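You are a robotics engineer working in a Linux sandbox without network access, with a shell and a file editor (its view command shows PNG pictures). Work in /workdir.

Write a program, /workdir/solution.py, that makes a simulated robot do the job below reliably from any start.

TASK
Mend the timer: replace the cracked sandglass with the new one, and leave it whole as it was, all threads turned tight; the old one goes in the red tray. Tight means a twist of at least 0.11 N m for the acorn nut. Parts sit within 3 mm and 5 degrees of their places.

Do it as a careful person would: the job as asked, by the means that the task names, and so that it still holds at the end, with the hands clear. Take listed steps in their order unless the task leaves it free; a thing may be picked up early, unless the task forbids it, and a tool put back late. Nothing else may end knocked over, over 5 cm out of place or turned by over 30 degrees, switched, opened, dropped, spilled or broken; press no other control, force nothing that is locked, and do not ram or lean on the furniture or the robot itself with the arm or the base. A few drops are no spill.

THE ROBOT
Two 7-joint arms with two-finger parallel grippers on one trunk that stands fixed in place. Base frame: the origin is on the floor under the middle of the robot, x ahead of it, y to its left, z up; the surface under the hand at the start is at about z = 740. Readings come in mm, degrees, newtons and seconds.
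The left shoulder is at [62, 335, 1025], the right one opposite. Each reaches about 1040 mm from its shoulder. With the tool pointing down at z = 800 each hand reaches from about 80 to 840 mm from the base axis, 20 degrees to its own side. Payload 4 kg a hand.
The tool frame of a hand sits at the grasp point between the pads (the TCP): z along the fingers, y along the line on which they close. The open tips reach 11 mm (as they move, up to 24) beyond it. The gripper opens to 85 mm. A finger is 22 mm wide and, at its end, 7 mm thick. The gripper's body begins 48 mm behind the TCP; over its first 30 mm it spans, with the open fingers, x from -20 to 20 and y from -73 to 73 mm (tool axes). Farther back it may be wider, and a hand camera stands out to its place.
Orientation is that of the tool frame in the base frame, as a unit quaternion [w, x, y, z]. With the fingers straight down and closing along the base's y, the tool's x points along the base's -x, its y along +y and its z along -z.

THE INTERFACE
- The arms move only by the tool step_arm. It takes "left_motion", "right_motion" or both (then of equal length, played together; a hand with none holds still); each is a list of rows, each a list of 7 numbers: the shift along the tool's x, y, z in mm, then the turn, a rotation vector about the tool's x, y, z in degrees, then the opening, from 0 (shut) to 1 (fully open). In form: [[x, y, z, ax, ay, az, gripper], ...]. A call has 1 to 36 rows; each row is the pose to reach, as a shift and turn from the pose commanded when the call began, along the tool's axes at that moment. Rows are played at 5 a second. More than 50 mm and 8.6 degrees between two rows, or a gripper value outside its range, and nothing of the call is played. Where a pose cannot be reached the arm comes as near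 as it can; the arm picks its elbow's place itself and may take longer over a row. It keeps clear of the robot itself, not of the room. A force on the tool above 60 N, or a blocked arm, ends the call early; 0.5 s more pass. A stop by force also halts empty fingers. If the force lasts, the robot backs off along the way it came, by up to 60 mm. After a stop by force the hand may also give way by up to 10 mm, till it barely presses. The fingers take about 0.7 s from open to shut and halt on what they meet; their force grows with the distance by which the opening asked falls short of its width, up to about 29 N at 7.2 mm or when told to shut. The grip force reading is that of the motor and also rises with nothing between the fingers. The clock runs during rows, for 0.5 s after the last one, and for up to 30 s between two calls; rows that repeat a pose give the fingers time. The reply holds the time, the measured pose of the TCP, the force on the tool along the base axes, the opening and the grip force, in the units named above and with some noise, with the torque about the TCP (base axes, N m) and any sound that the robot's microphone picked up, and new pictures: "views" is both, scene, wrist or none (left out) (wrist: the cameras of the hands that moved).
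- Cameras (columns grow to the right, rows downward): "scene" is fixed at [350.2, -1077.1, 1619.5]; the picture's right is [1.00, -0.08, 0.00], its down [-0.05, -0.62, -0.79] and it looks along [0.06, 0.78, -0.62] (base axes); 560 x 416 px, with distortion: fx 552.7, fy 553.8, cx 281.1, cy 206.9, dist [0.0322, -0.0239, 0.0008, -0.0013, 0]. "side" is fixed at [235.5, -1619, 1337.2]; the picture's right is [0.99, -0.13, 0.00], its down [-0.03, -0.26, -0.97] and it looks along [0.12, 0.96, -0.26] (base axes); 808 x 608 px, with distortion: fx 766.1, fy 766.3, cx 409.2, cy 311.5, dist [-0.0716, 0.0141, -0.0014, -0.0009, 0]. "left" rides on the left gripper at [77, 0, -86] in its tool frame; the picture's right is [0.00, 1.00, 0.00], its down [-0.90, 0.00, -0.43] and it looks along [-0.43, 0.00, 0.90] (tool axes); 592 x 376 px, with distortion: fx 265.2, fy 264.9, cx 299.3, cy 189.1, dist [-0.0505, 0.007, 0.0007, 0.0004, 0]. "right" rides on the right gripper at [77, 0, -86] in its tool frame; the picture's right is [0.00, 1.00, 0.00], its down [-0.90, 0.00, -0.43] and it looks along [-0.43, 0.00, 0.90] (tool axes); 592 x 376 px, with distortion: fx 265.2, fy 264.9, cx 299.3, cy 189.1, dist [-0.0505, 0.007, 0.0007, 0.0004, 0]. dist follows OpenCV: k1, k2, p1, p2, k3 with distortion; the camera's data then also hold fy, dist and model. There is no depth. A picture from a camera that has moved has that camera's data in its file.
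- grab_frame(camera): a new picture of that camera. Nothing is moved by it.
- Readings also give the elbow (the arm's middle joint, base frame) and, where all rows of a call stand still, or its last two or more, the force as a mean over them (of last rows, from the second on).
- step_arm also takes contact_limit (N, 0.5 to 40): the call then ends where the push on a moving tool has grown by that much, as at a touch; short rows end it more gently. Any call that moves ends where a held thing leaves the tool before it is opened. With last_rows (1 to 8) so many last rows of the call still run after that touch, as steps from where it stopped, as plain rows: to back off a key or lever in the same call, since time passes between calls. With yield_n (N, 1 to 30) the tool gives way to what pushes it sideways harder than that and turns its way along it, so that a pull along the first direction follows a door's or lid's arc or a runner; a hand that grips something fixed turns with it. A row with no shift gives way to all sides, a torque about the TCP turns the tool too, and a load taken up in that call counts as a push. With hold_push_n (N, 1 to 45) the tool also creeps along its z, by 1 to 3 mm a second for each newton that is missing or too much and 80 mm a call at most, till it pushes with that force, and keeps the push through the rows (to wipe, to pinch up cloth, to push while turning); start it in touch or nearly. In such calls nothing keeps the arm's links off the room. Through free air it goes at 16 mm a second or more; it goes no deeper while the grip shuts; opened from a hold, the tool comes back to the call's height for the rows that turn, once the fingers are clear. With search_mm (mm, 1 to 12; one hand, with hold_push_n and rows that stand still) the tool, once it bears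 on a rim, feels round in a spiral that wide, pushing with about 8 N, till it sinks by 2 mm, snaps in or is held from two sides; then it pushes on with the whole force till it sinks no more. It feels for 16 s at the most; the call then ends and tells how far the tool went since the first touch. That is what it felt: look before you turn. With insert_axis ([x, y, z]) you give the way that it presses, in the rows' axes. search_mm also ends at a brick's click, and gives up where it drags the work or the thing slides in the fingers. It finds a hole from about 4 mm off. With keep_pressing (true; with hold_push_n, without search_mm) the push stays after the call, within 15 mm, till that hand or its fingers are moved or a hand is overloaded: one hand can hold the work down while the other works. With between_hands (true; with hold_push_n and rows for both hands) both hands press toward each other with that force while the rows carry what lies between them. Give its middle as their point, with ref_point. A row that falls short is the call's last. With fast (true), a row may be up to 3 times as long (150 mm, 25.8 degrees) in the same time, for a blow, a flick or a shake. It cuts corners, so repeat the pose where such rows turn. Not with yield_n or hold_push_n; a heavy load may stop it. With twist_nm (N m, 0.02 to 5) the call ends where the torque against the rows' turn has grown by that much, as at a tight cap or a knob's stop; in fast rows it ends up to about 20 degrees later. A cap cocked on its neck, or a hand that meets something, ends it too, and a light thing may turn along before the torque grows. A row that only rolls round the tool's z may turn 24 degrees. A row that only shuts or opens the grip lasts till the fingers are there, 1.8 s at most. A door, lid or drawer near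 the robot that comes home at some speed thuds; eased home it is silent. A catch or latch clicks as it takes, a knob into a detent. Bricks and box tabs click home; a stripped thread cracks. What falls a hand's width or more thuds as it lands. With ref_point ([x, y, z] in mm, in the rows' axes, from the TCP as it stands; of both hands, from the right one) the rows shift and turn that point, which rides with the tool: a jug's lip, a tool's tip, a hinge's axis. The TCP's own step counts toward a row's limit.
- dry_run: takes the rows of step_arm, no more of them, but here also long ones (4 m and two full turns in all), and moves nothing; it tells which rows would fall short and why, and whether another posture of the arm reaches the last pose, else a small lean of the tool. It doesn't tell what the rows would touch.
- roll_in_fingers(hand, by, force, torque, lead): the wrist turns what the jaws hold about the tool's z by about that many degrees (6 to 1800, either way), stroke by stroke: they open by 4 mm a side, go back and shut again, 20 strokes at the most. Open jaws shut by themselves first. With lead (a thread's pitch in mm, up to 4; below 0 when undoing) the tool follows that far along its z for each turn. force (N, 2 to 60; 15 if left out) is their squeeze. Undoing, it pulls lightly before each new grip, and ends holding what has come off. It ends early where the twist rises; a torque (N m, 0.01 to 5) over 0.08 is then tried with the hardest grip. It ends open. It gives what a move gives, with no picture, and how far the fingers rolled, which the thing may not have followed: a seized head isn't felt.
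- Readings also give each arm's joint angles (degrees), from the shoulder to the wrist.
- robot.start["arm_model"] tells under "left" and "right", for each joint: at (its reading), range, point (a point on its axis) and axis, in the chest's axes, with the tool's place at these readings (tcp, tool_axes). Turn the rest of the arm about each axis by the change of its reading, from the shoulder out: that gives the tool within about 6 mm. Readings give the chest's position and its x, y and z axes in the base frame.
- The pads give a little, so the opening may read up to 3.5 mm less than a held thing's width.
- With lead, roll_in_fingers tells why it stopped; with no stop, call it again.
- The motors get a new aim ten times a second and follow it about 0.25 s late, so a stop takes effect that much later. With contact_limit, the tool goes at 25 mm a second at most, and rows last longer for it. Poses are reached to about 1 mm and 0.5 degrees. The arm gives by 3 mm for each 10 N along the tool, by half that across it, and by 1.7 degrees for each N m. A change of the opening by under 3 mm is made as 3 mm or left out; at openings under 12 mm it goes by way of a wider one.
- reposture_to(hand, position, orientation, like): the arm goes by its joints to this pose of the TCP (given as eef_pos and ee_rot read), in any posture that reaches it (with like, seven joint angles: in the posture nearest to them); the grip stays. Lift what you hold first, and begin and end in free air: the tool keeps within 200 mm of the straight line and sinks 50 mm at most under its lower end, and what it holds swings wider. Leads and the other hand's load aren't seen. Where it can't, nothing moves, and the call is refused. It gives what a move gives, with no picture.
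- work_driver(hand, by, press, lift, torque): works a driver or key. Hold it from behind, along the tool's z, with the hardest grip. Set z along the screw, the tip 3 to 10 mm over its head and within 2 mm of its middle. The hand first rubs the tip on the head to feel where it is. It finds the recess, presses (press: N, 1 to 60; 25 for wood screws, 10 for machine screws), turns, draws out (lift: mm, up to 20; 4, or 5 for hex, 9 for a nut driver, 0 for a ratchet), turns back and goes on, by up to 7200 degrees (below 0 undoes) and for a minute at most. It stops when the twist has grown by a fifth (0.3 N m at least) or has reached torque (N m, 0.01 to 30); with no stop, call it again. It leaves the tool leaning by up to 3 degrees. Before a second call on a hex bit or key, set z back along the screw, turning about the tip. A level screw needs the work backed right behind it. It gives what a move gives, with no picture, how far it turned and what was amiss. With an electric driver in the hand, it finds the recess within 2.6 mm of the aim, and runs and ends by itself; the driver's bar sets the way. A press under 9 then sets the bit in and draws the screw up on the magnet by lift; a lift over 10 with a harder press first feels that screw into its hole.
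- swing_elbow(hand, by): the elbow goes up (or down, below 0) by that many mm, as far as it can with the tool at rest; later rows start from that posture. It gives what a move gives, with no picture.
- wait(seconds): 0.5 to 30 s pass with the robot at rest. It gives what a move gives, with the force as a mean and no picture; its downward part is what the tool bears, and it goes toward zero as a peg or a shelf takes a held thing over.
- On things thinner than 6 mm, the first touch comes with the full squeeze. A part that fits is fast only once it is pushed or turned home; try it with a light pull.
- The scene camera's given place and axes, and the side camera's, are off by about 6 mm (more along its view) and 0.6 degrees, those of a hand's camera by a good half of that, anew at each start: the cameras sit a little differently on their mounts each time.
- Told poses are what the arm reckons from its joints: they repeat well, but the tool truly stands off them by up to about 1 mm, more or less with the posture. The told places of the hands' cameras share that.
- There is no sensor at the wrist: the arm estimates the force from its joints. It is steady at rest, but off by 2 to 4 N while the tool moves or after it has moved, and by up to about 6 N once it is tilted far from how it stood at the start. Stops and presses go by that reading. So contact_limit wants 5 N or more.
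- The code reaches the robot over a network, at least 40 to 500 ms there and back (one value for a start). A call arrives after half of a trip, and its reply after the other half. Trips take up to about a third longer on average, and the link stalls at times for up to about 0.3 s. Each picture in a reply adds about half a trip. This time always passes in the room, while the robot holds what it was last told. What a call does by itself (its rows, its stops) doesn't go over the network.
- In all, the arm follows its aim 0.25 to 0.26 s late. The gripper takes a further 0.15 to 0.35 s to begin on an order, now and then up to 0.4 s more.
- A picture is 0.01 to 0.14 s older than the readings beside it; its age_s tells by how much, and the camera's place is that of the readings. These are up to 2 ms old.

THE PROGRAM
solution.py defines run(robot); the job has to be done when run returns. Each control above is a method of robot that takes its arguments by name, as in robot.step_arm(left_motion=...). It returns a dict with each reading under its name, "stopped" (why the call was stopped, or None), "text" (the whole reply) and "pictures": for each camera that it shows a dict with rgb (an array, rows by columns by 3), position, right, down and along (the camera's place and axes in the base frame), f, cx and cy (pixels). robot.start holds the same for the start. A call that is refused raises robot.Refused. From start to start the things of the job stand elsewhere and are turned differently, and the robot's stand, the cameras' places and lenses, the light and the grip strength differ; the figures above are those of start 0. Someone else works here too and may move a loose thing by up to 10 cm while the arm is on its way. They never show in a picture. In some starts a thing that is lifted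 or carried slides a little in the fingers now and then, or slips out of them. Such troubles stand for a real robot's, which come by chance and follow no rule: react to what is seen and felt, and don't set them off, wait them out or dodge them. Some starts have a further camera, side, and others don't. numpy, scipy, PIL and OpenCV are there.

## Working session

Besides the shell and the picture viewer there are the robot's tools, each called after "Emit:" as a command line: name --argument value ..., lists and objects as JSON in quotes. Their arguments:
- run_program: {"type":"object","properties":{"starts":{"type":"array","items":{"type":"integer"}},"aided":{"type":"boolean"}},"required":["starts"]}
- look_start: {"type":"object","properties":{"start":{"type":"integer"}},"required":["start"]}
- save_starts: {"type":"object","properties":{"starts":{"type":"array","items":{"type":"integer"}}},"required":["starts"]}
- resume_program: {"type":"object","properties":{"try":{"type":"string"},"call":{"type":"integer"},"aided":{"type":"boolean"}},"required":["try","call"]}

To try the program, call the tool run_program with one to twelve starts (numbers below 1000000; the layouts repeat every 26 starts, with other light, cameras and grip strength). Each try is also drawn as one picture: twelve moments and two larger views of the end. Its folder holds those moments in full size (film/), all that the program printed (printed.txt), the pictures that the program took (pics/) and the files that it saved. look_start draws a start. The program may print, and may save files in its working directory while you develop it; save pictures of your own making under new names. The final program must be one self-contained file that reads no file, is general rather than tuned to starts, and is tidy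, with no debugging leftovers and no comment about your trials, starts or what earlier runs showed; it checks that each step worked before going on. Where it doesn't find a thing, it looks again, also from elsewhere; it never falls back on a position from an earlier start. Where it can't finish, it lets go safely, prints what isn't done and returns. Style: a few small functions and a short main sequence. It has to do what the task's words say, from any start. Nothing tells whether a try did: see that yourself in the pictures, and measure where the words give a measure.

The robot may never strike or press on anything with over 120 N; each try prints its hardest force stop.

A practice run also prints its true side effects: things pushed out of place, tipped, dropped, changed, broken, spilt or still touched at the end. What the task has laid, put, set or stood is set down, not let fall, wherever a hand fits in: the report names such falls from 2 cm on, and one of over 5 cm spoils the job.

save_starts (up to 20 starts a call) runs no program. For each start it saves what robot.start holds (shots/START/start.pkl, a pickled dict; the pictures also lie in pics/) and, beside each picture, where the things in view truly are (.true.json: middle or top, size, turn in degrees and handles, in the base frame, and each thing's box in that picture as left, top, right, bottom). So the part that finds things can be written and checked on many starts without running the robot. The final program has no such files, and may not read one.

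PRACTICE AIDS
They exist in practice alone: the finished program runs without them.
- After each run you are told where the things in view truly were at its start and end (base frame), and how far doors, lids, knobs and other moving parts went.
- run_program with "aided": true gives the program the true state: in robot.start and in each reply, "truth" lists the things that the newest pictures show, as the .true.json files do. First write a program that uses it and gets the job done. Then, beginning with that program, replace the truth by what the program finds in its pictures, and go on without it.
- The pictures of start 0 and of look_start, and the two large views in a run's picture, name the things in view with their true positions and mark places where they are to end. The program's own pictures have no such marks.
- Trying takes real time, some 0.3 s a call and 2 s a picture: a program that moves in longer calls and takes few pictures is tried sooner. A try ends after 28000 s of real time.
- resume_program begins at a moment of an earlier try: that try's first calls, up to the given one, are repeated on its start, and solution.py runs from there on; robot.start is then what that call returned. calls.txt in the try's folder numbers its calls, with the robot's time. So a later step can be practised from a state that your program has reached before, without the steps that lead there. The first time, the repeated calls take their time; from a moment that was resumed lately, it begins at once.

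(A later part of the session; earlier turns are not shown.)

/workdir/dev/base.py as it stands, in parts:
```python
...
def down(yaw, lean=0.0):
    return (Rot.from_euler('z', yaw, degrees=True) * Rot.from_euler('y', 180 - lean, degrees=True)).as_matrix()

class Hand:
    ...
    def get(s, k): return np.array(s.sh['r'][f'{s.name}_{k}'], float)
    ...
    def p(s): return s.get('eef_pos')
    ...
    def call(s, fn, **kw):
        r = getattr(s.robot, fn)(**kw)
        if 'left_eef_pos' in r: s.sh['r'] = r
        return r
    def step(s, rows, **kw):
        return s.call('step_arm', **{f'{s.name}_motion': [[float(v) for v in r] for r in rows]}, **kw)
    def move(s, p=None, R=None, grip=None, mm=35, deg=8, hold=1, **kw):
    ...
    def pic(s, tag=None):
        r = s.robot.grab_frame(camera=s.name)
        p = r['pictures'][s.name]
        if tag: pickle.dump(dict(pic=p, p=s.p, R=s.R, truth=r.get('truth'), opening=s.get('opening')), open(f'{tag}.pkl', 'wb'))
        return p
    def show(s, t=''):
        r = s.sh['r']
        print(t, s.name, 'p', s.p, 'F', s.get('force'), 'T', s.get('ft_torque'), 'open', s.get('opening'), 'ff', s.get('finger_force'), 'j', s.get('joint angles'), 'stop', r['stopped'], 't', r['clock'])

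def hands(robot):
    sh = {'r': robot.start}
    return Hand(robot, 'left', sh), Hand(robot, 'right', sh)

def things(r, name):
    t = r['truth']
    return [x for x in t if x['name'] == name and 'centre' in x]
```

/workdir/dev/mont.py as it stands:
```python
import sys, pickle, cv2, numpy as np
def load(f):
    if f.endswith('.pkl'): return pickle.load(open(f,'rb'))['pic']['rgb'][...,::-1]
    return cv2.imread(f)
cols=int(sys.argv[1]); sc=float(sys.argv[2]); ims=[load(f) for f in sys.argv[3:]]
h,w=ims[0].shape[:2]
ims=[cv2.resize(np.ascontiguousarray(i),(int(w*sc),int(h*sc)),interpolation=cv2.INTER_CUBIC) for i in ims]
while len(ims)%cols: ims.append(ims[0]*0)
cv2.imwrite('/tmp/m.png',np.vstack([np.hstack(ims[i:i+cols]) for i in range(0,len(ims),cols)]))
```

Emit:
run_program --starts '[1]' --aided true

```text
start 1: the program ran to its end; ended at 231 s after 23 calls; force stops 0; side effects: none; picture: runs/004_start1/film.png
truly, at the start (base frame, mm): sand timer frame middle [536.0, 79.0, 823.0], turned -121.0 degrees; new sandglass middle [529.0, 286.0, 813.0], turned -68.0 degrees; timer top plate middle [535.0, 79.0, 904.0], turned -121.0 degrees; acorn nut middle [579.0, 53.0, 909.0], turned -121.0 degrees; acorn nut middle [536.0, 129.0, 909.0], turned -121.0 degrees; acorn nut middle [492.0, 54.0, 909.0], turned -121.0 degrees; cracked sandglass middle [536.0, 79.0, 823.0], turned -121.0 degrees; red tray top [573.0, -187.0, 744.0], turned -67.0 degrees; red tray middle [573.0, -187.0, 755.0], turned -67.0 degrees
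truly, at the end (base frame, mm): sand timer frame middle [535.0, 80.0, 823.0], turned -120.0 degrees; new sandglass middle [529.0, 286.0, 813.0], turned -68.0 degrees; timer top plate middle [535.0, 80.0, 904.0], turned -120.0 degrees; acorn nut middle [578.0, 54.0, 909.0], turned -120.0 degrees; acorn nut middle [535.0, 130.0, 915.0], turned -121.0 degrees; acorn nut middle [492.0, 55.0, 909.0], turned -120.0 degrees; cracked sandglass middle [535.0, 80.0, 823.0], turned -120.0 degrees; red tray top [573.0, -187.0, 744.0], turned -67.0 degrees; glass board middle [555.0, 280.0, 744.0], turned -102.0 degrees; red tray middle [573.0, -187.0, 755.0], turned -67.0 degrees; sand timer leaflet middle [947.0, 48.0, 873.0], turned -90.0 degrees
 -0.12] open 31.6 ff 0.0 j [ 39.9  36.2  29.7  81.9 -18.6  67.8 -98.2] stop None t 115.1
   >> clock: 115.1 | fingers rolled: -360.0 | strokes: 4 {'stopped': None, 'clock': 115.1, 'fingers rolled': -360.0, 'strokes': 4}
   truth [('sand time', [535.0, 79.0, 823.0], -120.0, 0), ('timer top', [535.0, 80.0, 904.0], -120.0, 0), ('acorn nut', [578.0, 54.0, 909.0], -120.0, 0), ('acorn nut', [535.0, 129.0, 912.0], -120.0, 0), ('acorn nut', [492.0, 55.0, 909.0], -120.0, 0)]
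roll left p [536.2 130.1 928.7] F [-1.7  0.7 -1.5] T [-0.04 -0.29 -0.06] open 31.6 ff 0.1 j [ 40.   36.   30.1  82.  -19.   67.8 -98.3] stop None t 153.2
   >> clock: 153.2 | fingers rolled: -360.0 | strokes: 4 {'stopped': None, 'clock': 153.2, 'fingers rolled': -360.0, 'strokes': 4}
   truth [('sand time', [535.0, 79.0, 823.0], -120.0, 0), ('timer top', [535.0, 80.0, 904.0], -120.0, 0), ('acorn nut', [578.0, 54.0, 909.0], -120.0, 0), ('acorn nut', [535.0, 129.0, 913.0], -120.0, 0), ('acorn nut', [492.0, 55.0, 909.0], -120.0, 0)]
roll left p [536.3 130.1 930.4] F [-1.2  0.   1.2] T [-0.05 -0.21 -0.01] open 31.6 ff 0.1 j [  37.8   35.3   26.2   81.9  -16.6   67.3 -100.3] stop None t 191.6
   >> clock: 191.6 | fingers rolled: -360.0 | strokes: 3 {'stopped': None, 'clock': 191.6, 'fingers rolled': -360.0, 'strokes': 3}
   truth [('sand time', [535.0, 80.0, 823.0], -120.0, 0), ('timer top', [535.0, 80.0, 904.0], -120.0, 0), ('acorn nut', [578.0, 54.0, 909.0], -120.0, 0), ('acorn nut', [535.0, 130.0, 914.0], -120.0, 0), ('acorn nut', [492.0, 55.0, 909.0], -120.0, 0)]
roll left p [536.  129.8 931.7] F [-0.8 -0.8  1.1] T [ 0.24 -0.22 -0.03] open 31.6 ff 0.2 j [  36.5   34.8   23.9   82.   -15.3   66.8 -101.2] stop None t 229.5
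   >> clock: 229.5 | fingers rolled: -360.0 | strokes: 3 {'stopped': None, 'clock': 229.5, 'fingers rolled': -360.0, 'strokes': 3}
   truth [('sand time', [535.0, 80.0, 823.0], -120.0, 0), ('timer top', [535.0, 80.0, 904.0], -120.0, 0), ('acorn nut', [578.0, 54.0, 909.0], -120.0, 0), ('acorn nut', [535.0, 130.0, 915.0], -121.0, 0), ('acorn nut', [492.0, 55.0, 909.0], -120.0, 0)]
 left p [535.9 129.7 961.9] F [-1.5 -0.4  0.2] T [ 0.02 -0.29 -0.06] open 7.6 ff 0.1 j [  36.6   33.1   24.4   79.   -14.5   71.4 -102. ] stop None t 231.2
   truth [('sand time', [535.0, 80.0, 823.0], -120.0, 0), ('timer top', [535.0, 80.0, 904.0], -120.0, 0), ('acorn nut', [578.0, 54.0, 909.0], -120.0, 0), ('acorn nut', [535.0, 130.0, 915.0], -121.0, 0), ('acorn nut', [492.0, 55.0, 909.0], -120.0, 0)]
```

```bash
cd /workdir; d=$(ls -d runs/* | tail -1); cat $d/printed.txt; python3 dev/mont.py 2 1.3 $d/b[0-3].pkl
```

```text
 left p [535.6 128.1 980.1] F [-0.5  0.4  0.2] T [-0.1  -0.07  0.01] open 38.0 ff 0.2 j [18.2 31.5 -7.7 76.4  4.  72.5 64.1] stop None t 5.8
 left p [535.3 129.9 924.1] F [-1.8  0.   1.1] T [-0.05 -0.23 -0.07] open 38.0 ff 0.0 j [18.3 34.2 -7.6 82.6  5.  63.4 63.4] stop None t 7.3
shut left p [536.1 130.3 924.3] F [1.3 0.9 1. ] T [-0.13 -0.24 -0.04] open 20.8 ff 44.2 j [18.2 34.2 -7.5 82.6  5.  63.4 63.3] stop None t 9.0
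   truth [('sand time', [535.0, 79.0, 823.0], -120.0, 0), ('timer top', [535.0, 79.0, 904.0], -120.0, 0), ('acorn nut', [578.0, 54.0, 909.0], -120.0, 0), ('acorn nut', [536.0, 129.0, 909.0], -120.0, 0), ('acorn nut', [492.0, 54.0, 909.0], -120.0, 0)]
roll left p [536.1 130.1 925.1] F [ 0.1 -0.2 -1. ] T [ 0.06 -0.08 -0.15] open 31.6 ff 0.1 j [ 43.   36.6  34.2  83.1 -20.8  66.9 -96. ] stop None t 37.5
   >> clock: 37.5 | fingers rolled: -360.0 | strokes: 3 {'stopped': None, 'clock': 37.5, 'fingers rolled': -360.0, 'strokes': 3}
   truth [('sand time', [535.0, 79.0, 823.0], -120.0, 0), ('timer top', [535.0, 79.0, 904.0], -120.0, 0), ('acorn nut', [578.0, 54.0, 909.0], -120.0, 0), ('acorn nut', [535.0, 129.0, 910.0], -120.0, 0), ('acorn nut', [492.0, 54.0, 909.0], -120.0, 0)]
roll left p [536.1 129.4 926.7] F [-0.8  0.6 -1.8] T [-0.12 -0.26 -0.08] open 31.6 ff 0.1 j [ 39.9  36.   29.1  82.2 -17.8  67.2 -98.4] stop None t 76.4
   >> clock: 76.4 | fingers rolled: -360.0 | strokes: 4 {'stopped': None, 'clock': 76.4, 'fingers rolled': -360.0, 'strokes': 4}
   truth [('sand time', [535.0, 79.0, 823.0], -120.0, 0), ('timer top', [535.0, 79.0, 904.0], -120.0, 0), ('acorn nut', [578.0, 54.0, 909.0], -120.0, 0), ('acorn nut', [535.0, 129.0, 911.0], -120.0, 0), ('acorn nut', [492.0, 54.0, 909.0], -120.0, 0)]
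roll left p [535.9 129.9 927.6] F [-0.1 -0.2  0.3] T [ 0.05 -0.1  -0.12] open 31.6 ff 0.0 j [ 39.9  36.2  29.7  81.9 -18.6  67.8 -98.2] stop None t 115.1
   >> clock: 115.1 | fingers rolled: -360.0 | strokes: 4 {'stopped': None, 'clock': 115.1, 'fingers rolled': -360.0, 'strokes': 4}
   truth [('sand time', [535.0, 79.0, 823.0], -120.0, 0), ('timer top', [535.0, 80.0, 904.0], -120.0, 0), ('acorn nut', [578.0, 54.0, 909.0], -120.0, 0), ('acorn nut', [535.0, 129.0, 912.0], -120.0, 0), ('acorn nut', [492.0, 55.0, 909.0], -120.0, 0)]
roll left p [536.2 130.1 928.7] F [-1.7  0.7 -1.5] T [-0.04 -0.29 -0.06] open 31.6 ff 0.1 j [ 40.   36.   30.1  82.  -19.   67.8 -98.3] stop None t 153.2
   >> clock: 153.2 | fingers rolled: -360.0 | strokes: 4 {'stopped': None, 'clock': 153.2, 'fingers rolled': -360.0, 'strokes': 4}
   truth [('sand time', [535.0, 79.0, 823.0], -120.0, 0), ('timer top', [535.0, 80.0, 904.0], -120.0, 0), ('acorn nut', [578.0, 54.0, 909.0], -120.0, 0), ('acorn nut', [535.0, 129.0, 913.0], -120.0, 0), ('acorn nut', [492.0, 55.0, 909.0], -120.0, 0)]
roll left p [536.3 130.1 930.4] F [-1.2  0.   1.2] T [-0.05 -0.21 -0.01] open 31.6 ff 0.1 j [  37.8   35.3   26.2   81.9  -16.6   67.3 -100.3] stop None t 191.6
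   >> clock: 191.6 | fingers rolled: -360.0 | strokes: 3 {'stopped': None, 'clock': 191.6, 'fingers rolled': -360.0, 'strokes': 3}
   truth [('sand time', [535.0, 80.0, 823.0], -120.0, 0), ('timer top', [535.0, 80.0, 904.0], -120.0, 0), ('acorn nut', [578.0, 54.0, 909.0], -120.0, 0), ('acorn nut', [535.0, 130.0, 914.0], -120.0, 0), ('acorn nut', [492.0, 55.0, 909.0], -120.0, 0)]
roll left p [536.  129.8 931.7] F [-0.8 -0.8  1.1] T [ 0.24 -0.22 -0.03] open 31.6 ff 0.2 j [  36.5   34.8   23.9   82.   -15.3   66.8 -101.2] stop None t 229.5
   >> clock: 229.5 | fingers rolled: -360.0 | strokes: 3 {'stopped': None, 'clock': 229.5, 'fingers rolled': -360.0, 'strokes': 3}
   truth [('sand time', [535.0, 80.0, 823.0], -120.0, 0), ('timer top', [535.0, 80.0, 904.0], -120.0, 0), ('acorn nut', [578.0, 54.0, 909.0], -120.0, 0), ('acorn nut', [535.0, 130.0, 915.0], -121.0, 0), ('acorn nut', [492.0, 55.0, 909.0], -120.0, 0)]
 left p [535.9 129.7 961.9] F [-1.5 -0.4  0.2] T [ 0.02 -0.29 -0.06] open 7.6 ff 0.1 j [  36.6   33.1   24.4   79.   -14.5   71.4 -102. ] stop None t 231.2
   truth [('sand time', [535.0, 80.0, 823.0], -120.0, 0), ('timer top', [535.0, 80.0, 904.0], -120.0, 0), ('acorn nut', [578.0, 54.0, 909.0], -120.0, 0), ('acorn nut', [535.0, 130.0, 915.0], -121.0, 0), ('acorn nut', [492.0, 55.0, 909.0], -120.0, 0)]
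```

```bash
cd /workdir; ls -l --time-style=full-iso runs/004_start1 | head -20; ls -l --time-style=full-iso solution.py
```

```text
total 3924
-rw-r--r-- 1 agent agent  670028 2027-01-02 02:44:42.274843697 +0000 b0.pkl
-rw-r--r-- 1 agent agent  670028 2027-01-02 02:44:48.576294981 +0000 b1.pkl
-rw-r--r-- 1 agent agent  670028 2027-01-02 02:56:51.630885214 +0000 b2.pkl
-rw-r--r-- 1 agent agent  670028 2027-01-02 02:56:54.869279371 +0000 b3.pkl
-rw-r--r-- 1 agent agent     499 1970-01-01 00:00:00.000000000 +0000 calls.txt
drwxr-xr-x 2 agent agent    4096 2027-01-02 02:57:17.635930349 +0000 film
-rw-r--r-- 1 agent agent 1305313 1970-01-01 00:00:00.000000000 +0000 film.png
drwxr-xr-x 2 agent agent    4096 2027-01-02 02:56:55.947195447 +0000 pics
-rw-r--r-- 1 agent agent    4307 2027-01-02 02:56:55.967929557 +0000 printed.txt
-rw-r--r-- 1 agent agent    3240 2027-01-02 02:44:32.762313884 +0000 solution.py
-rw-r--r-- 1 agent agent 3240 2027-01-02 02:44:03.007560978 +0000 solution.py
```

View /tmp/m.png

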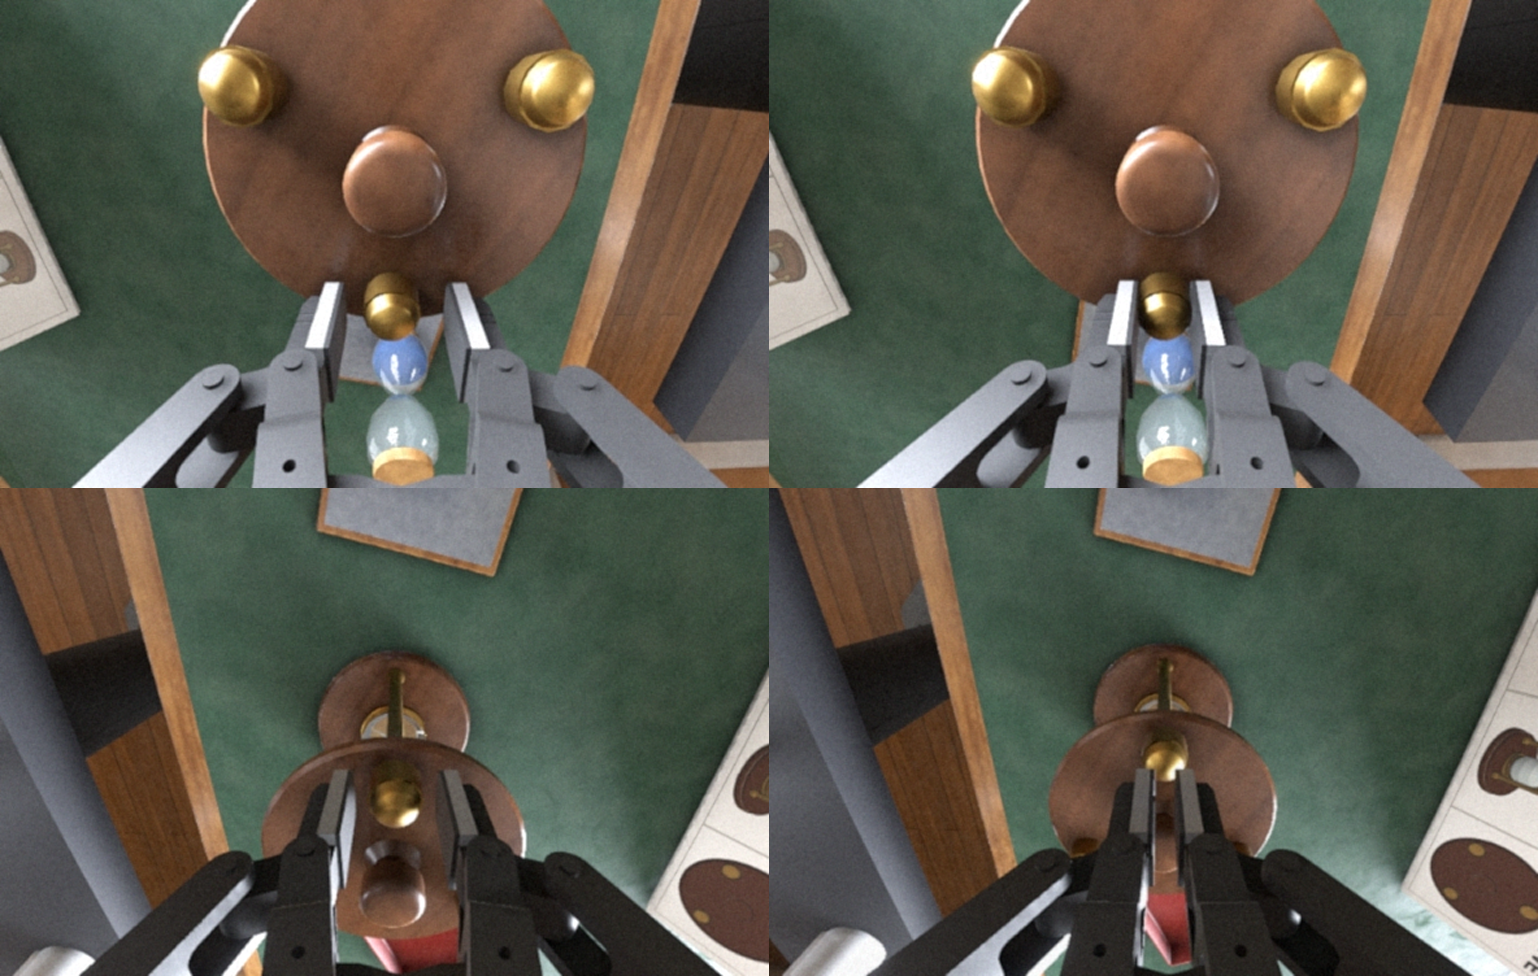

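```bash
cd /workdir; ls -l --time-style=full-iso runs/003_start1 | awk '{print $7,$9}' | head -18 | tr '\n' ' '; cat >> dev/base.py <<'E'

import time, builtins
_log = open('log.txt', 'w')
def print(*a):
    builtins.print(*a, file=_log, flush=True)
def tr(robot, names=('acorn nut','sand timer frame','timer top plate'), cam='side'):
    r = robot.grab_frame(camera=cam)
    print('   truth', [(t['name'][:9], [int(v) for v in t['centre']], int(t['yaw']), t['tilt']) for t in r['truth'] if t['name'] in names and 'centre' in t])
    return r
def txt(r):
    print('   >>', ' | '.join(l for l in r['text'].split('\n') if not l.startswith(('left_','right_','chest'))))
def yaw_of(R): return np.degrees(np.arctan2(-R[0,1], R[1,1]))
def fine(H, p, R, tol=0.3):
    for i in range(4):
        H.move(p, R)
        if np.linalg.norm(H.p - p) < tol: break
    print('fine', i, np.round(H.p - p, 1))
E
cat > dev/e3.py <<'E'
def run(robot):
    L, R = hands(robot)
    R.move(R.p + [-50, -200, 0])
    N = np.array([535.6, 129., 898])
    L.move([N[0], N[1], 980], down(30), grip=0.45); L.show()
    fine(L, np.array([N[0], N[1], 924]), down(30)); L.show()
    r = L.step([[0,0,0,0,0,0,0.1]]*3); L.show('shut'); L.grip = 0.1
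    for d in [-3]*8 + [3]*16:
        r = L.step([[0,0,0,0,0,d,0.1]]*2)
        print(d, round(yaw_of(L.R),1), L.get('ft_torque'), L.get('force'), [(t['name'][:5], t['yaw']) for t in r['truth'] if t['name'] in ('acorn nut','sand timer frame')])
        if abs(L.get('ft_torque')[2]) > 0.45: break
    tr(robot)
    L.step([[0,0,0,0,0,0,0.35]]); L.grip=0.35
    L.move(None, down(0)); L.show()
    for k in range(10):
        t0 = time.time()
        rows = [[0,0,0,0,0,0,0.1]] + [[0,0,-i*24/360,0,0,-24*i,0.1] for i in range(1,14)]
        r = L.step(rows); L.show('turned'); txt(r); print(yaw_of(L.R), time.time()-t0)
        if k >= 5:
            L.step([[0,0,-2,0,0,0,0.1]]*3); L.show('pull'); tr(robot)
            if L.get('force')[2] > -3: break
            L.step([[0,0,2,0,0,0,0.1]])
        t0 = time.time()
        L.step([[0,0,0,0,0,0,0.35]]); L.show('open')
        if k % 2:
            r = L.step([[0,0,0,0,0,24*i,0.35] for i in range(1,14)])
        else:
            try:
                r = L.step([[0,0,0,0,0,52*i,0.35] for i in range(1,7)], fast=True)
            except robot.Refused as e:
                print('refused', e)
                r = L.step([[0,0,0,0,0,24*i,0.35] for i in range(1,14)], fast=True)
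        L.show('back'); txt(r); print(yaw_of(L.R), time.time()-t0)
    L.grip = 0.1
    L.move(L.p + [0,0,30]); L.show(); L.pic('b3'); tr(robot)
E
cat dev/base.py dev/e3.py > solution.py
```

```text
  02:40:21.092894555 a0.pkl 02:40:23.069867317 a1.pkl 02:40:29.567960250 a2.pkl 02:40:34.535549173 a3.pkl 02:40:43.885495606 a4.pkl 02:40:47.627071263 a5.pkl 02:40:53.019221062 a6.pkl 02:40:57.130628187 a7.pkl 02:41:01.478405778 a8.pkl 02:41:04.756385492 a9.pkl 00:00:00.000000000 calls.txt 02:41:13.403895107 film 00:00:00.000000000 film.png 02:41:05.324195518 pics 02:41:05.331894812 printed.txt 02:40:12.714486384 solution.py 
```

Emit:
run_program --starts '[1]' --aided true

```text
start 1: the program ran to its end; ended at 106 s after 58 calls; force stops 0; side effects: timer nut is still touched; picture: runs/005_start1/film.png
truly, at the start (base frame, mm): sand timer frame middle [536.0, 79.0, 823.0], turned -121.0 degrees; new sandglass middle [529.0, 286.0, 813.0], turned -68.0 degrees; timer top plate middle [535.0, 79.0, 904.0], turned -121.0 degrees; acorn nut middle [579.0, 53.0, 909.0], turned -121.0 degrees; acorn nut middle [536.0, 129.0, 909.0], turned -121.0 degrees; acorn nut middle [492.0, 54.0, 909.0], turned -121.0 degrees; cracked sandglass middle [536.0, 79.0, 823.0], turned -121.0 degrees; red tray top [573.0, -187.0, 744.0], turned -67.0 degrees; red tray middle [573.0, -187.0, 755.0], turned -67.0 degrees
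truly, at the end (base frame, mm): sand timer frame middle [549.0, 120.0, 842.0], turned -78.0 degrees; new sandglass middle [529.0, 286.0, 813.0], turned -68.0 degrees; timer top plate middle [567.0, 96.0, 918.0], turned -78.0 degrees; acorn nut middle [616.0, 108.0, 915.0], turned -78.0 degrees; acorn nut middle [536.0, 127.0, 945.0], turned -65.0 degrees; acorn nut middle [553.0, 49.0, 912.0], turned -78.0 degrees; cracked sandglass middle [549.0, 119.0, 842.0], turned -78.0 degrees; red tray top [573.0, -187.0, 744.0], turned -67.0 degrees; glass board middle [555.0, 280.0, 744.0], turned -102.0 degrees; red tray middle [573.0, -187.0, 755.0], turned -67.0 degrees; sand timer leaflet middle [947.0, 48.0, 873.0], turned -90.0 degrees
```

```bash
cd /workdir; d=$(ls -d runs/* | tail -1); cat $d/log.txt | cut -c1-230
```

```text
 left p [535.5 128.6 979.9] F [-0.3 -1.5  0.8] T [ 0.17 -0.08 -0.09] open 38.0 ff 0.2 j [ 12.7  32.5 -17.1  76.    9.3  73.1 120.1] stop None t 5.0
fine 3 [ 0.   0.3 -0.1]
 left p [535.6 129.3 923.9] F [-1.2  0.6  0.1] T [-0.09 -0.19 -0.13] open 38.0 ff 0.1 j [ 12.6  35.4 -17.   81.9  10.6  64.4 119. ] stop None t 9.0
shut left p [535.9 128.9 924.2] F [ 0.5 -1.2  0. ] T [-0.18 -0.17 -0.14] open 20.8 ff 43.3 j [ 12.6  35.4 -17.   81.9  10.6  64.3 119. ] stop None t 10.6
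-3 32.9 [-0.29 -0.07 -0.08] [-0.5  0.6  0.9] [('sand ', -121.0), ('acorn', -121.0), ('acorn', -118.0), ('acorn', -121.0)]
-3 36.0 [-0.13 -0.03 -0.07] [-0.5  0.9  1.5] [('sand ', -121.0), ('acorn', -121.0), ('acorn', -115.0), ('acorn', -121.0)]
-3 38.9 [-0.12  0.07 -0.07] [-0.4  0.8  1.4] [('sand ', -121.0), ('acorn', -121.0), ('acorn', -112.0), ('acorn', -121.0)]
-3 41.8 [-0.11 -0.04 -0.09] [ 0.8 -0.7  0.4] [('sand ', -121.0), ('acorn', -121.0), ('acorn', -109.0), ('acorn', -121.0)]
-3 44.8 [-0.03  0.06 -0.11] [ 1.9 -0.8 -0.1] [('sand ', -121.0), ('acorn', -121.0), ('acorn', -106.0), ('acorn', -121.0)]
-3 47.5 [ 0.15  0.06 -0.14] [ 2.  -2.3 -0.1] [('sand ', -121.0), ('acorn', -121.0), ('acorn', -103.0), ('acorn', -121.0)]
-3 50.7 [ 0.27  0.04 -0.1 ] [ 2.5 -2.9  0.3] [('sand ', -121.0), ('acorn', -121.0), ('acorn', -100.0), ('acorn', -121.0)]
-3 53.5 [ 0.23 -0.04 -0.06] [ 1.9 -2.7  0.1] [('sand ', -121.0), ('acorn', -121.0), ('acorn', -97.0), ('acorn', -121.0)]
3 50.7 [ 0.1  -0.21 -0.07] [-0.3 -0.6  0.1] [('sand ', -121.0), ('acorn', -121.0), ('acorn', -100.0), ('acorn', -121.0)]
3 48.0 [-0.07 -0.28 -0.03] [-1.2  0.7 -0.5] [('sand ', -121.0), ('acorn', -121.0), ('acorn', -103.0), ('acorn', -121.0)]
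3 44.7 [ 0.   -0.22 -0.02] [-0.8  0.4  0.3] [('sand ', -121.0), ('acorn', -121.0), ('acorn', -106.0), ('acorn', -121.0)]
3 41.7 [-0.04 -0.11  0.03] [-0.4  0.7  0. ] [('sand ', -121.0), ('acorn', -121.0), ('acorn', -109.0), ('acorn', -121.0)]
3 38.9 [ 0.01 -0.14 -0.01] [-0.3  0.2 -0.3] [('sand ', -121.0), ('acorn', -121.0), ('acorn', -112.0), ('acorn', -121.0)]
3 36.0 [ 0.08 -0.17 -0.04] [-0.9 -0.7 -0.1] [('sand ', -121.0), ('acorn', -121.0), ('acorn', -114.0), ('acorn', -121.0)]
3 33.0 [ 0.   -0.14  0.01] [-0.5  0.2  0. ] [('sand ', -121.0), ('acorn', -121.0), ('acorn', -117.0), ('acorn', -121.0)]
3 30.0 [ 0.01 -0.25  0.04] [-1.4  0.1 -0.6] [('sand ', -121.0), ('acorn', -121.0), ('acorn', -120.0), ('acorn', -121.0)]
3 27.0 [ 0.04 -0.31  0.07] [-2.  -0.9 -0.8] [('sand ', -121.0), ('acorn', -121.0), ('acorn', -123.0), ('acorn', -121.0)]
3 23.9 [ 0.07 -0.22  0.05] [-1.8 -0.2 -1.2] [('sand ', -121.0), ('acorn', -121.0), ('acorn', -127.0), ('acorn', -121.0)]
3 21.0 [ 0.19 -0.07 -0.05] [-0.7 -0.1 -0.8] [('sand ', -121.0), ('acorn', -121.0), ('acorn', -129.0), ('acorn', -121.0)]
3 18.2 [-0.19 -0.05  0.01] [-0.3  0.2 -0.9] [('sand ', -121.0), ('acorn', -121.0), ('acorn', -132.0), ('acorn', -121.0)]
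3 15.4 [-0.12 -0.16  0.13] [-0.6 -0.7 -0.4] [('sand ', -121.0), ('acorn', -121.0), ('acorn', -135.0), ('acorn', -121.0)]
3 12.3 [0.06 0.   0.12] [-0.3 -0.7 -1. ] [('sand ', -121.0), ('acorn', -121.0), ('acorn', -135.0), ('acorn', -121.0)]
3 9.2 [ 0.18 -0.03  0.05] [ 0.5 -1.3 -0.5] [('sand ', -121.0), ('acorn', -121.0), ('acorn', -135.0), ('acorn', -121.0)]
3 6.0 [0.09 0.01 0.01] [-0.7 -0.1 -0.6] [('sand ', -121.0), ('acorn', -121.0), ('acorn', -135.0), ('acorn', -121.0)]
   truth [('sand time', [536, 79, 823], -121, 0), ('timer top', [535, 79, 904], -121, 0), ('acorn nut', [579, 54, 909], -121, 0), ('acorn nut', [536, 129, 909], -135, 0), ('acorn nut', [492, 55, 909], -121, 0)]
 left p [536.3 129.7 924. ] F [-1.5  0.1 -0.5] T [-0.07 -0.21 -0.09] open 29.6 ff 0.1 j [  8.6  36.5 -24.   81.8  15.3  65.1 145.1] stop None t 35.3
turned left p [535.7 130.9 925.3] F [-1.5  4.  -0.7] T [-0.14 -0.23 -0.05] open 20.4 ff 44.1 j [  61.    55.3   81.7   84.1  -54.4   86.5 -112.8] stop None t 41.3
   >> clock: 41.3 | left joints allow a turn about the tool's z of: [360.0, -70.0]
-47.79699821227164 33.46763777732849
open left p [536.4 128.7 924.7] F [-0.8  0.9 -0.4] T [-0.19 -0.18 -0.04] open 29.2 ff 0.1 j [  61.    55.4   81.5   84.   -54.6   86.5 -112.7] stop None t 42.9
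refused row 1 steps farther than a row can; nothing moved
back left p [536.1 129.5 925.5] F [-0.4  1.6  0.4] T [-0.15 -0.11 -0.08] open 29.2 ff 0.1 j [-11.5  55.2 -74.5  81.   53.   82.6 118. ] stop None t 47.8
   >> clock: 47.8 | left joints allow a turn about the tool's z of: [70.0, -360.0]
-0.22929740265859172 11.745844602584839
turned left p [536.5 130.4 926.3] F [-1.2  4.1  0. ] T [ 0.09 -0.13 -0.06] open 20.8 ff 44.1 j [  60.9   54.1   80.    84.2  -53.1   85.  -113.8] stop None t 53.5
   >> clock: 53.5 | left joints allow a turn about the tool's z of: [360.0, -70.0]
-47.64554758888748 28.066571950912476
open left p [536.7 130.4 926.3] F [-0.3  1.6 -0.6] T [-0.09 -0.02 -0.07] open 29.6 ff 0.0 j [  60.9   54.    79.9   84.3  -53.    84.9 -113.7] stop None t 55.4
back left p [535.9 129.5 925.9] F [-1.1  0.8  0.8] T [-0.09 -0.17 -0.1 ] open 29.6 ff 0.0 j [-12.1  58.4 -79.7  80.7  57.1  86.3 115.7] stop None t 60.5
   >> clock: 60.5 | left joints allow a turn about the tool's z of: [70.0, -360.0]
-0.3437739895288648 15.609065294265747
turned left p [536.7 130.1 928.1] F [-3.5  3.7 -0.7] T [ 0.33 -0.37 -0.14] open 20.4 ff 43.5 j [  61.1   54.9   81.5   84.   -54.1   86.2 -113. ] stop None t 66.0
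   >> clock: 66.0 | left joints allow a turn about the tool's z of: [360.0, -70.0]
-48.006074153659284 25.69734239578247
open left p [536.6 130.2 928.1] F [-0.8 -0.3 -0.9] T [ 0.15 -0.24 -0.17] open 29.6 ff 0.0 j [  61.1   54.7   81.4   84.2  -54.1   86.  -112.9] stop None t 67.6
refused row 1 steps farther than a row can; nothing moved
back left p [536.2 129.8 926.4] F [-1.2 -0.5  0.5] T [-0.04 -0.15 -0.01] open 29.6 ff 0.0 j [-11.4  55.5 -75.   80.7  53.4  83.3 117.9] stop None t 72.5
   >> clock: 72.5 | left joints allow a turn about the tool's z of: [70.0, -360.0]
-0.22918304165708572 12.17937970161438
turned left p [536.4 130.8 928.5] F [-1.4  4.4  0.2] T [ 0.15 -0.1  -0.04] open 20.8 ff 43.9 j [  60.6   52.6   78.    84.2  -51.4   83.7 -114.7] stop None t 78.0
   >> clock: 78.0 | left joints allow a turn about the tool's z of: [360.0, -70.0]
-47.79628126769182 24.64601421356201
open left p [536.5 131.  928.6] F [0.  0.9 0.3] T [-0.12  0.07 -0.13] open 29.6 ff 0.0 j [  60.6   52.5   78.    84.3  -51.4   83.5 -114.9] stop None t 80.0
back left p [536.3 129.5 927.7] F [-0.7 -0.4  0.9] T [ 0.12 -0.16 -0.15] open 29.2 ff 0.0 j [-11.7  56.6 -77.   80.5  54.7  84.7 117.3] stop None t 84.9
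   >> clock: 84.9 | left joints allow a turn about the tool's z of: [70.0, -360.0]
-0.45836333315709027 14.941594123840332
turned left p [536.5 130.7 930. ] F [-3.3  5.7  0.9] T [ 0.06 -0.25 -0.03] open 20.8 ff 43.9 j [  61.    54.6   81.2   83.7  -53.5   86.3 -113.5] stop None t 90.5
   >> clock: 90.5 | left joints allow a turn about the tool's z of: [360.0, -70.0]
-47.797635232358886 26.69508194923401
open left p [536.9 130.8 930. ] F [-1.2  0.6 -0.2] T [-0.04 -0.12  0.04] open 29.6 ff 0.1 j [  61.1   54.5   81.2   84.   -53.6   85.9 -113.6] stop None t 92.5
refused row 1 steps farther than a row can; nothing moved
back left p [536.  129.7 928.4] F [-0.1 -0.3  0.1] T [ 0.1  -0.02  0.06] open 29.6 ff 0.1 j [-11.8  55.5 -75.6  80.8  53.4  83.4 117.9] stop None t 97.5
   >> clock: 97.5 | left joints allow a turn about the tool's z of: [70.0, -360.0]
-0.3440038546807824 15.910994529724121
turned left p [536.  131.3 930. ] F [-0.9  3.2  0.3] T [ 0.09 -0.08 -0.05] open 20.4 ff 43.3 j [  60.1   51.4   75.8   83.6  -49.2   82.7 -116.1] stop None t 103.2
   >> clock: 103.2 | left joints allow a turn about the tool's z of: [360.0, -70.0]
-48.00778438546589 26.766320943832397
pull left p [536.2 131.3 930. ] F [-0.8  2.9 -1.6] T [ 0.19 -0.17 -0.08] open 20.4 ff 43.8 j [  60.1   51.3   75.7   83.7  -49.3   82.7 -116.1] stop None t 104.3
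   truth [('sand time', [536, 81, 823], -120, 1), ('timer top', [536, 80, 905], -120, 1), ('acorn nut', [580, 56, 909], -120, 1), ('acorn nut', [536, 130, 915], -63, 0), ('acorn nut', [494, 55, 909], -120, 1)]
 left p [535.7 129.6 960.7] F [  0.2  -0.1 -11.2] T [ 0.12 -0.03 -0.2 ] open 20.4 ff 43.3 j [  59.8   49.    76.4   80.5  -47.2   86.2 -117.8] stop None t 105.5
   truth [('sand time', [549, 120, 842], -78, 21), ('timer top', [567, 96, 918], -78, 21), ('acorn nut', [616, 108, 915], -78, 21), ('acorn nut', [537, 127, 945], -65, 21), ('acorn nut', [553, 49, 912], -78, 21)]
```

```bash
cd /workdir; cat > dev/e4.py <<'E'
def near(r, name, p):
    c = [t for t in r['truth'] if t['name'] == name and 'centre' in t]
    return min(c, key=lambda t: np.linalg.norm(np.array(t['centre'][:2]) - p[:2]))
def st(L, tag, N):
    r = L.sh['r']
    n = near(r, 'acorn nut', N); f = near(r, 'sand timer frame', N)
    print(tag, 'p', L.p, 'yaw', round(yaw_of(L.R)), 'F', L.get('force'), 'Tz', L.get('ft_torque')[2], 'o', L.get('opening'), 'nut', n['centre'], n['yaw'], n['tilt'], 'fr', f['centre'][:2], f['yaw'], f['tilt'], r['stopped'], r['clock'], round(time.time() - T0))
T0 = time.time()
def turn(deg, grip, z0=0, a0=0, lead=1.0):
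    n = int(np.ceil(abs(deg) / 24))
    return [[0, 0, z0 + lead * deg * i / n / 360, 0, 0, a0 + deg * i / n, grip] for i in range(1, n + 1)]
def run(robot):
    L, R = hands(robot)
    r = robot.start
    nuts = np.array([t['centre'] for t in things(r, 'acorn nut')]); T = nuts.mean(0)
    off = {536: 0, 545: 1.5, 510: 2.5, 492: 3.5}[int(things(r, 'sand timer frame')[0]['centre'][0])]
    R.move([350, -400, 1100])
    for i, (yaw, z) in enumerate([(0, 1040), (0, 960), (90, 960), (180, 960), (270, 960)]):
        L.move([T[0], T[1], z], down(yaw)); L.pic(f'c{i}')
    L.move(None, down(150))
    N = nuts[np.argmax(nuts[:, 1])]
    L.move([N[0], N[1], 960], down(20), grip=0.45)
    fine(L, np.array([N[0], N[1], 923.5]), down(20)); L.pic('d0')
    S, O = 0.0, 0.38
    for k in range(7):
        dz = -288 / 360
        L.step([[0,0,0,0,0,0,S]] + turn(-288, S) + [[0,0,dz,0,0,-288,O]] + turn(288, O, dz, -288, 0)); st(L, f'undo{k}', N)
    for k in range(12):
        L.step([[0,0,0,0,0,0,S]] + turn(-96, S))
        st(L, f'more{k}', N)
        p0 = L.p
        r = L.step([[0,0,-2*i,0,0,0,S] for i in (1,2,3,4)] + [[0,0,-8,0,0,0,S]] * 2, contact_limit=5); st(L, 'pull', N)
        f = near(r, 'sand timer frame', N)
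        if not r['stopped'] and f['tilt'] == 0: break
        L.move(p0, grip=S)
        if k % 3 == 2:
            L.step([[0,0,0,0,0,0,O]] + turn(288, O, 0, 0, 0))
    L.grip = S
    L.move([N[0], N[1], 955]); L.pic('d1'); st(L, 'up', N)
    L.move(None, down(160)); L.move(None, down(290)); L.pic('d2')
    f = np.array(near(L.sh['r'], 'sand timer frame', N)['centre'])
    n = np.array(near(L.sh['r'], 'acorn nut', N)['centre'])
    N2 = N + f - np.array(things(robot.start, 'sand timer frame')[0]['centre'])
    tgt = L.p + N2 - n + [off, 0, 0]
    fine(L, np.array([tgt[0], tgt[1], 936]), down(290)); st(L, 'above', N)
    L.step([[0,0,1.0*i,0,0,0,S] for i in range(1, 13)], contact_limit=6); st(L, 'touch', N); txt(L.sh['r']); L.pic('d3')
    for k in range(12):
        r = L.step([[0,0,0,0,0,0,S]] + turn(264, S), twist_nm=0.15); st(L, f'in{k}', N)
        if r['stopped']: txt(r); break
        L.step([[0,0,0,0,0,0,O]] + turn(-264, O, 0, 0, 0)); st(L, f'back', N)
        if k == 2 and near(L.sh['r'], 'acorn nut', N)['centre'][2] > 916: return
    for tw in (0.1, 0.15, 0.2, 0.3):
        L.step([[0,0,0,0,0,0,O]] + turn(-30, O, 0, 0, 0))
        r = L.step([[0,0,0,0,0,0,S]] + [[0,0,0,0,0,3*i,S] for i in range(1, 11)], twist_nm=tw); st(L, f'tw{tw}', N)
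    r = L.call('roll_in_fingers', hand='left', by=90, force=40, lead=1.0, torque=0.16); st(L, 'roll', N); txt(r)
E
cat dev/base.py dev/e4.py > solution.py
```

```text
(no output)
```

Emit:
run_program --starts '[1,2,6,15]' --aided true

```text
start 1: the program ran to its end; ended at 188 s after 57 calls; force stops 0; side effects: none; picture: runs/006_start1/film.png
truly, at the start (base frame, mm): sand timer frame middle [536.0, 79.0, 823.0], turned -121.0 degrees; new sandglass middle [529.0, 286.0, 813.0], turned -68.0 degrees; timer top plate middle [535.0, 79.0, 904.0], turned -121.0 degrees; acorn nut middle [579.0, 53.0, 909.0], turned -121.0 degrees; acorn nut middle [536.0, 129.0, 909.0], turned -121.0 degrees; acorn nut middle [492.0, 54.0, 909.0], turned -121.0 degrees; cracked sandglass middle [536.0, 79.0, 823.0], turned -121.0 degrees; red tray top [573.0, -187.0, 744.0], turned -67.0 degrees; red tray middle [573.0, -187.0, 755.0], turned -67.0 degrees
truly, at the end (base frame, mm): sand timer frame middle [537.0, 87.0, 823.0], turned -121.0 degrees; new sandglass middle [529.0, 286.0, 813.0], turned -68.0 degrees; timer top plate middle [537.0, 87.0, 904.0], turned -121.0 degrees; acorn nut middle [580.0, 61.0, 909.0], turned -121.0 degrees; acorn nut middle [538.0, 137.0, 911.0], turned 138.0 degrees; acorn nut middle [493.0, 63.0, 909.0], turned -121.0 degrees; cracked sandglass middle [537.0, 87.0, 823.0], turned -121.0 degrees; red tray top [573.0, -187.0, 744.0], turned -67.0 degrees; glass board middle [555.0, 280.0, 744.0], turned -102.0 degrees; red tray middle [573.0, -187.0, 755.0], turned -67.0 degrees; sand timer leaflet middle [947.0, 48.0, 873.0], turned -90.0 degrees

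start 2: the program ran to its end; ended at 154 s after 49 calls; force stops 0; side effects: none; picture: runs/006_start2/film.png
truly, at the start (base frame, mm): sand timer frame middle [545.0, 87.0, 823.0], turned -110.0 degrees; new sandglass middle [477.0, 292.0, 813.0], turned -132.0 degrees; timer top plate middle [545.0, 87.0, 904.0], turned -110.0 degrees; acorn nut middle [592.0, 70.0, 909.0], turned -110.0 degrees; acorn nut middle [536.0, 136.0, 909.0], turned -110.0 degrees; acorn nut middle [507.0, 55.0, 909.0], turned -110.0 degrees; cracked sandglass middle [545.0, 87.0, 823.0], turned -110.0 degrees; red tray top [486.0, -148.0, 744.0], turned -71.0 degrees; red tray middle [486.0, -148.0, 755.0], turned -71.0 degrees; glass board middle [544.0, 300.0, 744.0], turned -116.0 degrees
truly, at the end (base frame, mm): sand timer frame middle [546.0, 91.0, 823.0], turned -110.0 degrees; new sandglass middle [477.0, 292.0, 813.0], turned -132.0 degrees; timer top plate middle [545.0, 91.0, 904.0], turned -110.0 degrees; acorn nut middle [593.0, 74.0, 909.0], turned -110.0 degrees; acorn nut middle [537.0, 141.0, 914.0], turned -80.0 degrees; acorn nut middle [508.0, 59.0, 909.0], turned -110.0 degrees; cracked sandglass middle [546.0, 91.0, 823.0], turned -112.0 degrees; red tray top [486.0, -148.0, 744.0], turned -71.0 degrees; glass board middle [544.0, 300.0, 744.0], turned -116.0 degrees; red tray middle [486.0, -148.0, 755.0], turned -71.0 degrees; sand timer leaflet middle [867.0, -18.0, 873.0], turned -93.0 degrees

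start 6: the program ran to its end; ended at 190 s after 55 calls; force stops 0; side effects: none; picture: runs/006_start6/film.png
truly, at the start (base frame, mm): sand timer frame middle [510.0, -5.0, 823.0], turned -70.0 degrees; new sandglass middle [375.0, 209.0, 765.0], turned -90.0 degrees; timer top plate middle [510.0, -6.0, 904.0], turned -70.0 degrees; acorn nut middle [557.0, 12.0, 909.0], turned -70.0 degrees; acorn nut middle [472.0, 27.0, 909.0], turned -70.0 degrees; acorn nut middle [502.0, -55.0, 909.0], turned -70.0 degrees; cracked sandglass middle [510.0, -5.0, 823.0], turned -70.0 degrees; red tray top [533.0, -250.0, 744.0], turned -80.0 degrees; red tray middle [533.0, -250.0, 755.0], turned -80.0 degrees; glass board middle [529.0, 195.0, 744.0], turned -83.0 degrees
truly, at the end (base frame, mm): sand timer frame middle [509.0, 4.0, 823.0], turned -73.0 degrees; new sandglass middle [375.0, 209.0, 765.0], turned -90.0 degrees; timer top plate middle [509.0, 4.0, 904.0], turned -73.0 degrees; acorn nut middle [557.0, 18.0, 909.0], turned -73.0 degrees; acorn nut middle [472.0, 38.0, 913.0], turned 138.0 degrees; acorn nut middle [497.0, -45.0, 909.0], turned -73.0 degrees; cracked sandglass middle [509.0, 4.0, 823.0], turned -73.0 degrees; red tray top [533.0, -250.0, 744.0], turned -80.0 degrees; glass board middle [529.0, 195.0, 744.0], turned -83.0 degrees; red tray middle [533.0, -250.0, 755.0], turned -80.0 degrees; sand timer leaflet middle [870.0, 34.0, 873.0], turned -98.0 degrees

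start 15: the program ran to its end; ended at 189 s after 59 calls; force stops 0; side effects: none; picture: runs/006_start15/film.png
truly, at the start (base frame, mm): sand timer frame middle [492.0, 86.0, 823.0], turned -85.0 degrees; new sandglass middle [513.0, 292.0, 813.0], turned 141.0 degrees; timer top plate middle [492.0, 86.0, 904.0], turned -85.0 degrees; acorn nut middle [542.0, 91.0, 909.0], turned -85.0 degrees; acorn nut middle [463.0, 127.0, 909.0], turned -85.0 degrees; acorn nut middle [471.0, 41.0, 909.0], turned -85.0 degrees; cracked sandglass middle [492.0, 86.0, 823.0], turned -85.0 degrees; red tray top [461.0, -168.0, 744.0], turned -127.0 degrees; red tray middle [461.0, -168.0, 755.0], turned -127.0 degrees; glass board middle [454.0, 299.0, 744.0], turned -80.0 degrees
truly, at the end (base frame, mm): sand timer frame middle [492.0, 92.0, 823.0], turned -87.0 degrees; new sandglass middle [513.0, 292.0, 813.0], turned 141.0 degrees; timer top plate middle [492.0, 92.0, 904.0], turned -87.0 degrees; acorn nut middle [542.0, 94.0, 909.0], turned -87.0 degrees; acorn nut middle [489.0, 168.0, 751.0], turned -59.0 degrees; acorn nut middle [469.0, 47.0, 909.0], turned -87.0 degrees; cracked sandglass middle [492.0, 92.0, 823.0], turned -87.0 degrees; red tray top [461.0, -168.0, 744.0], turned -127.0 degrees; glass board middle [454.0, 299.0, 744.0], turned -80.0 degrees; red tray middle [461.0, -168.0, 755.0], turned -127.0 degrees; sand timer leaflet middle [823.0, 179.0, 873.0], turned -89.0 degrees; duster middle [597.0, -446.0, 763.0], its own corners [[653.0, -437.0, 741.0], [601.0, -534.0, 747.0], [556.0, -532.0, 741.0], [613.0, -338.0, 749.0]], 19% lying open
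```

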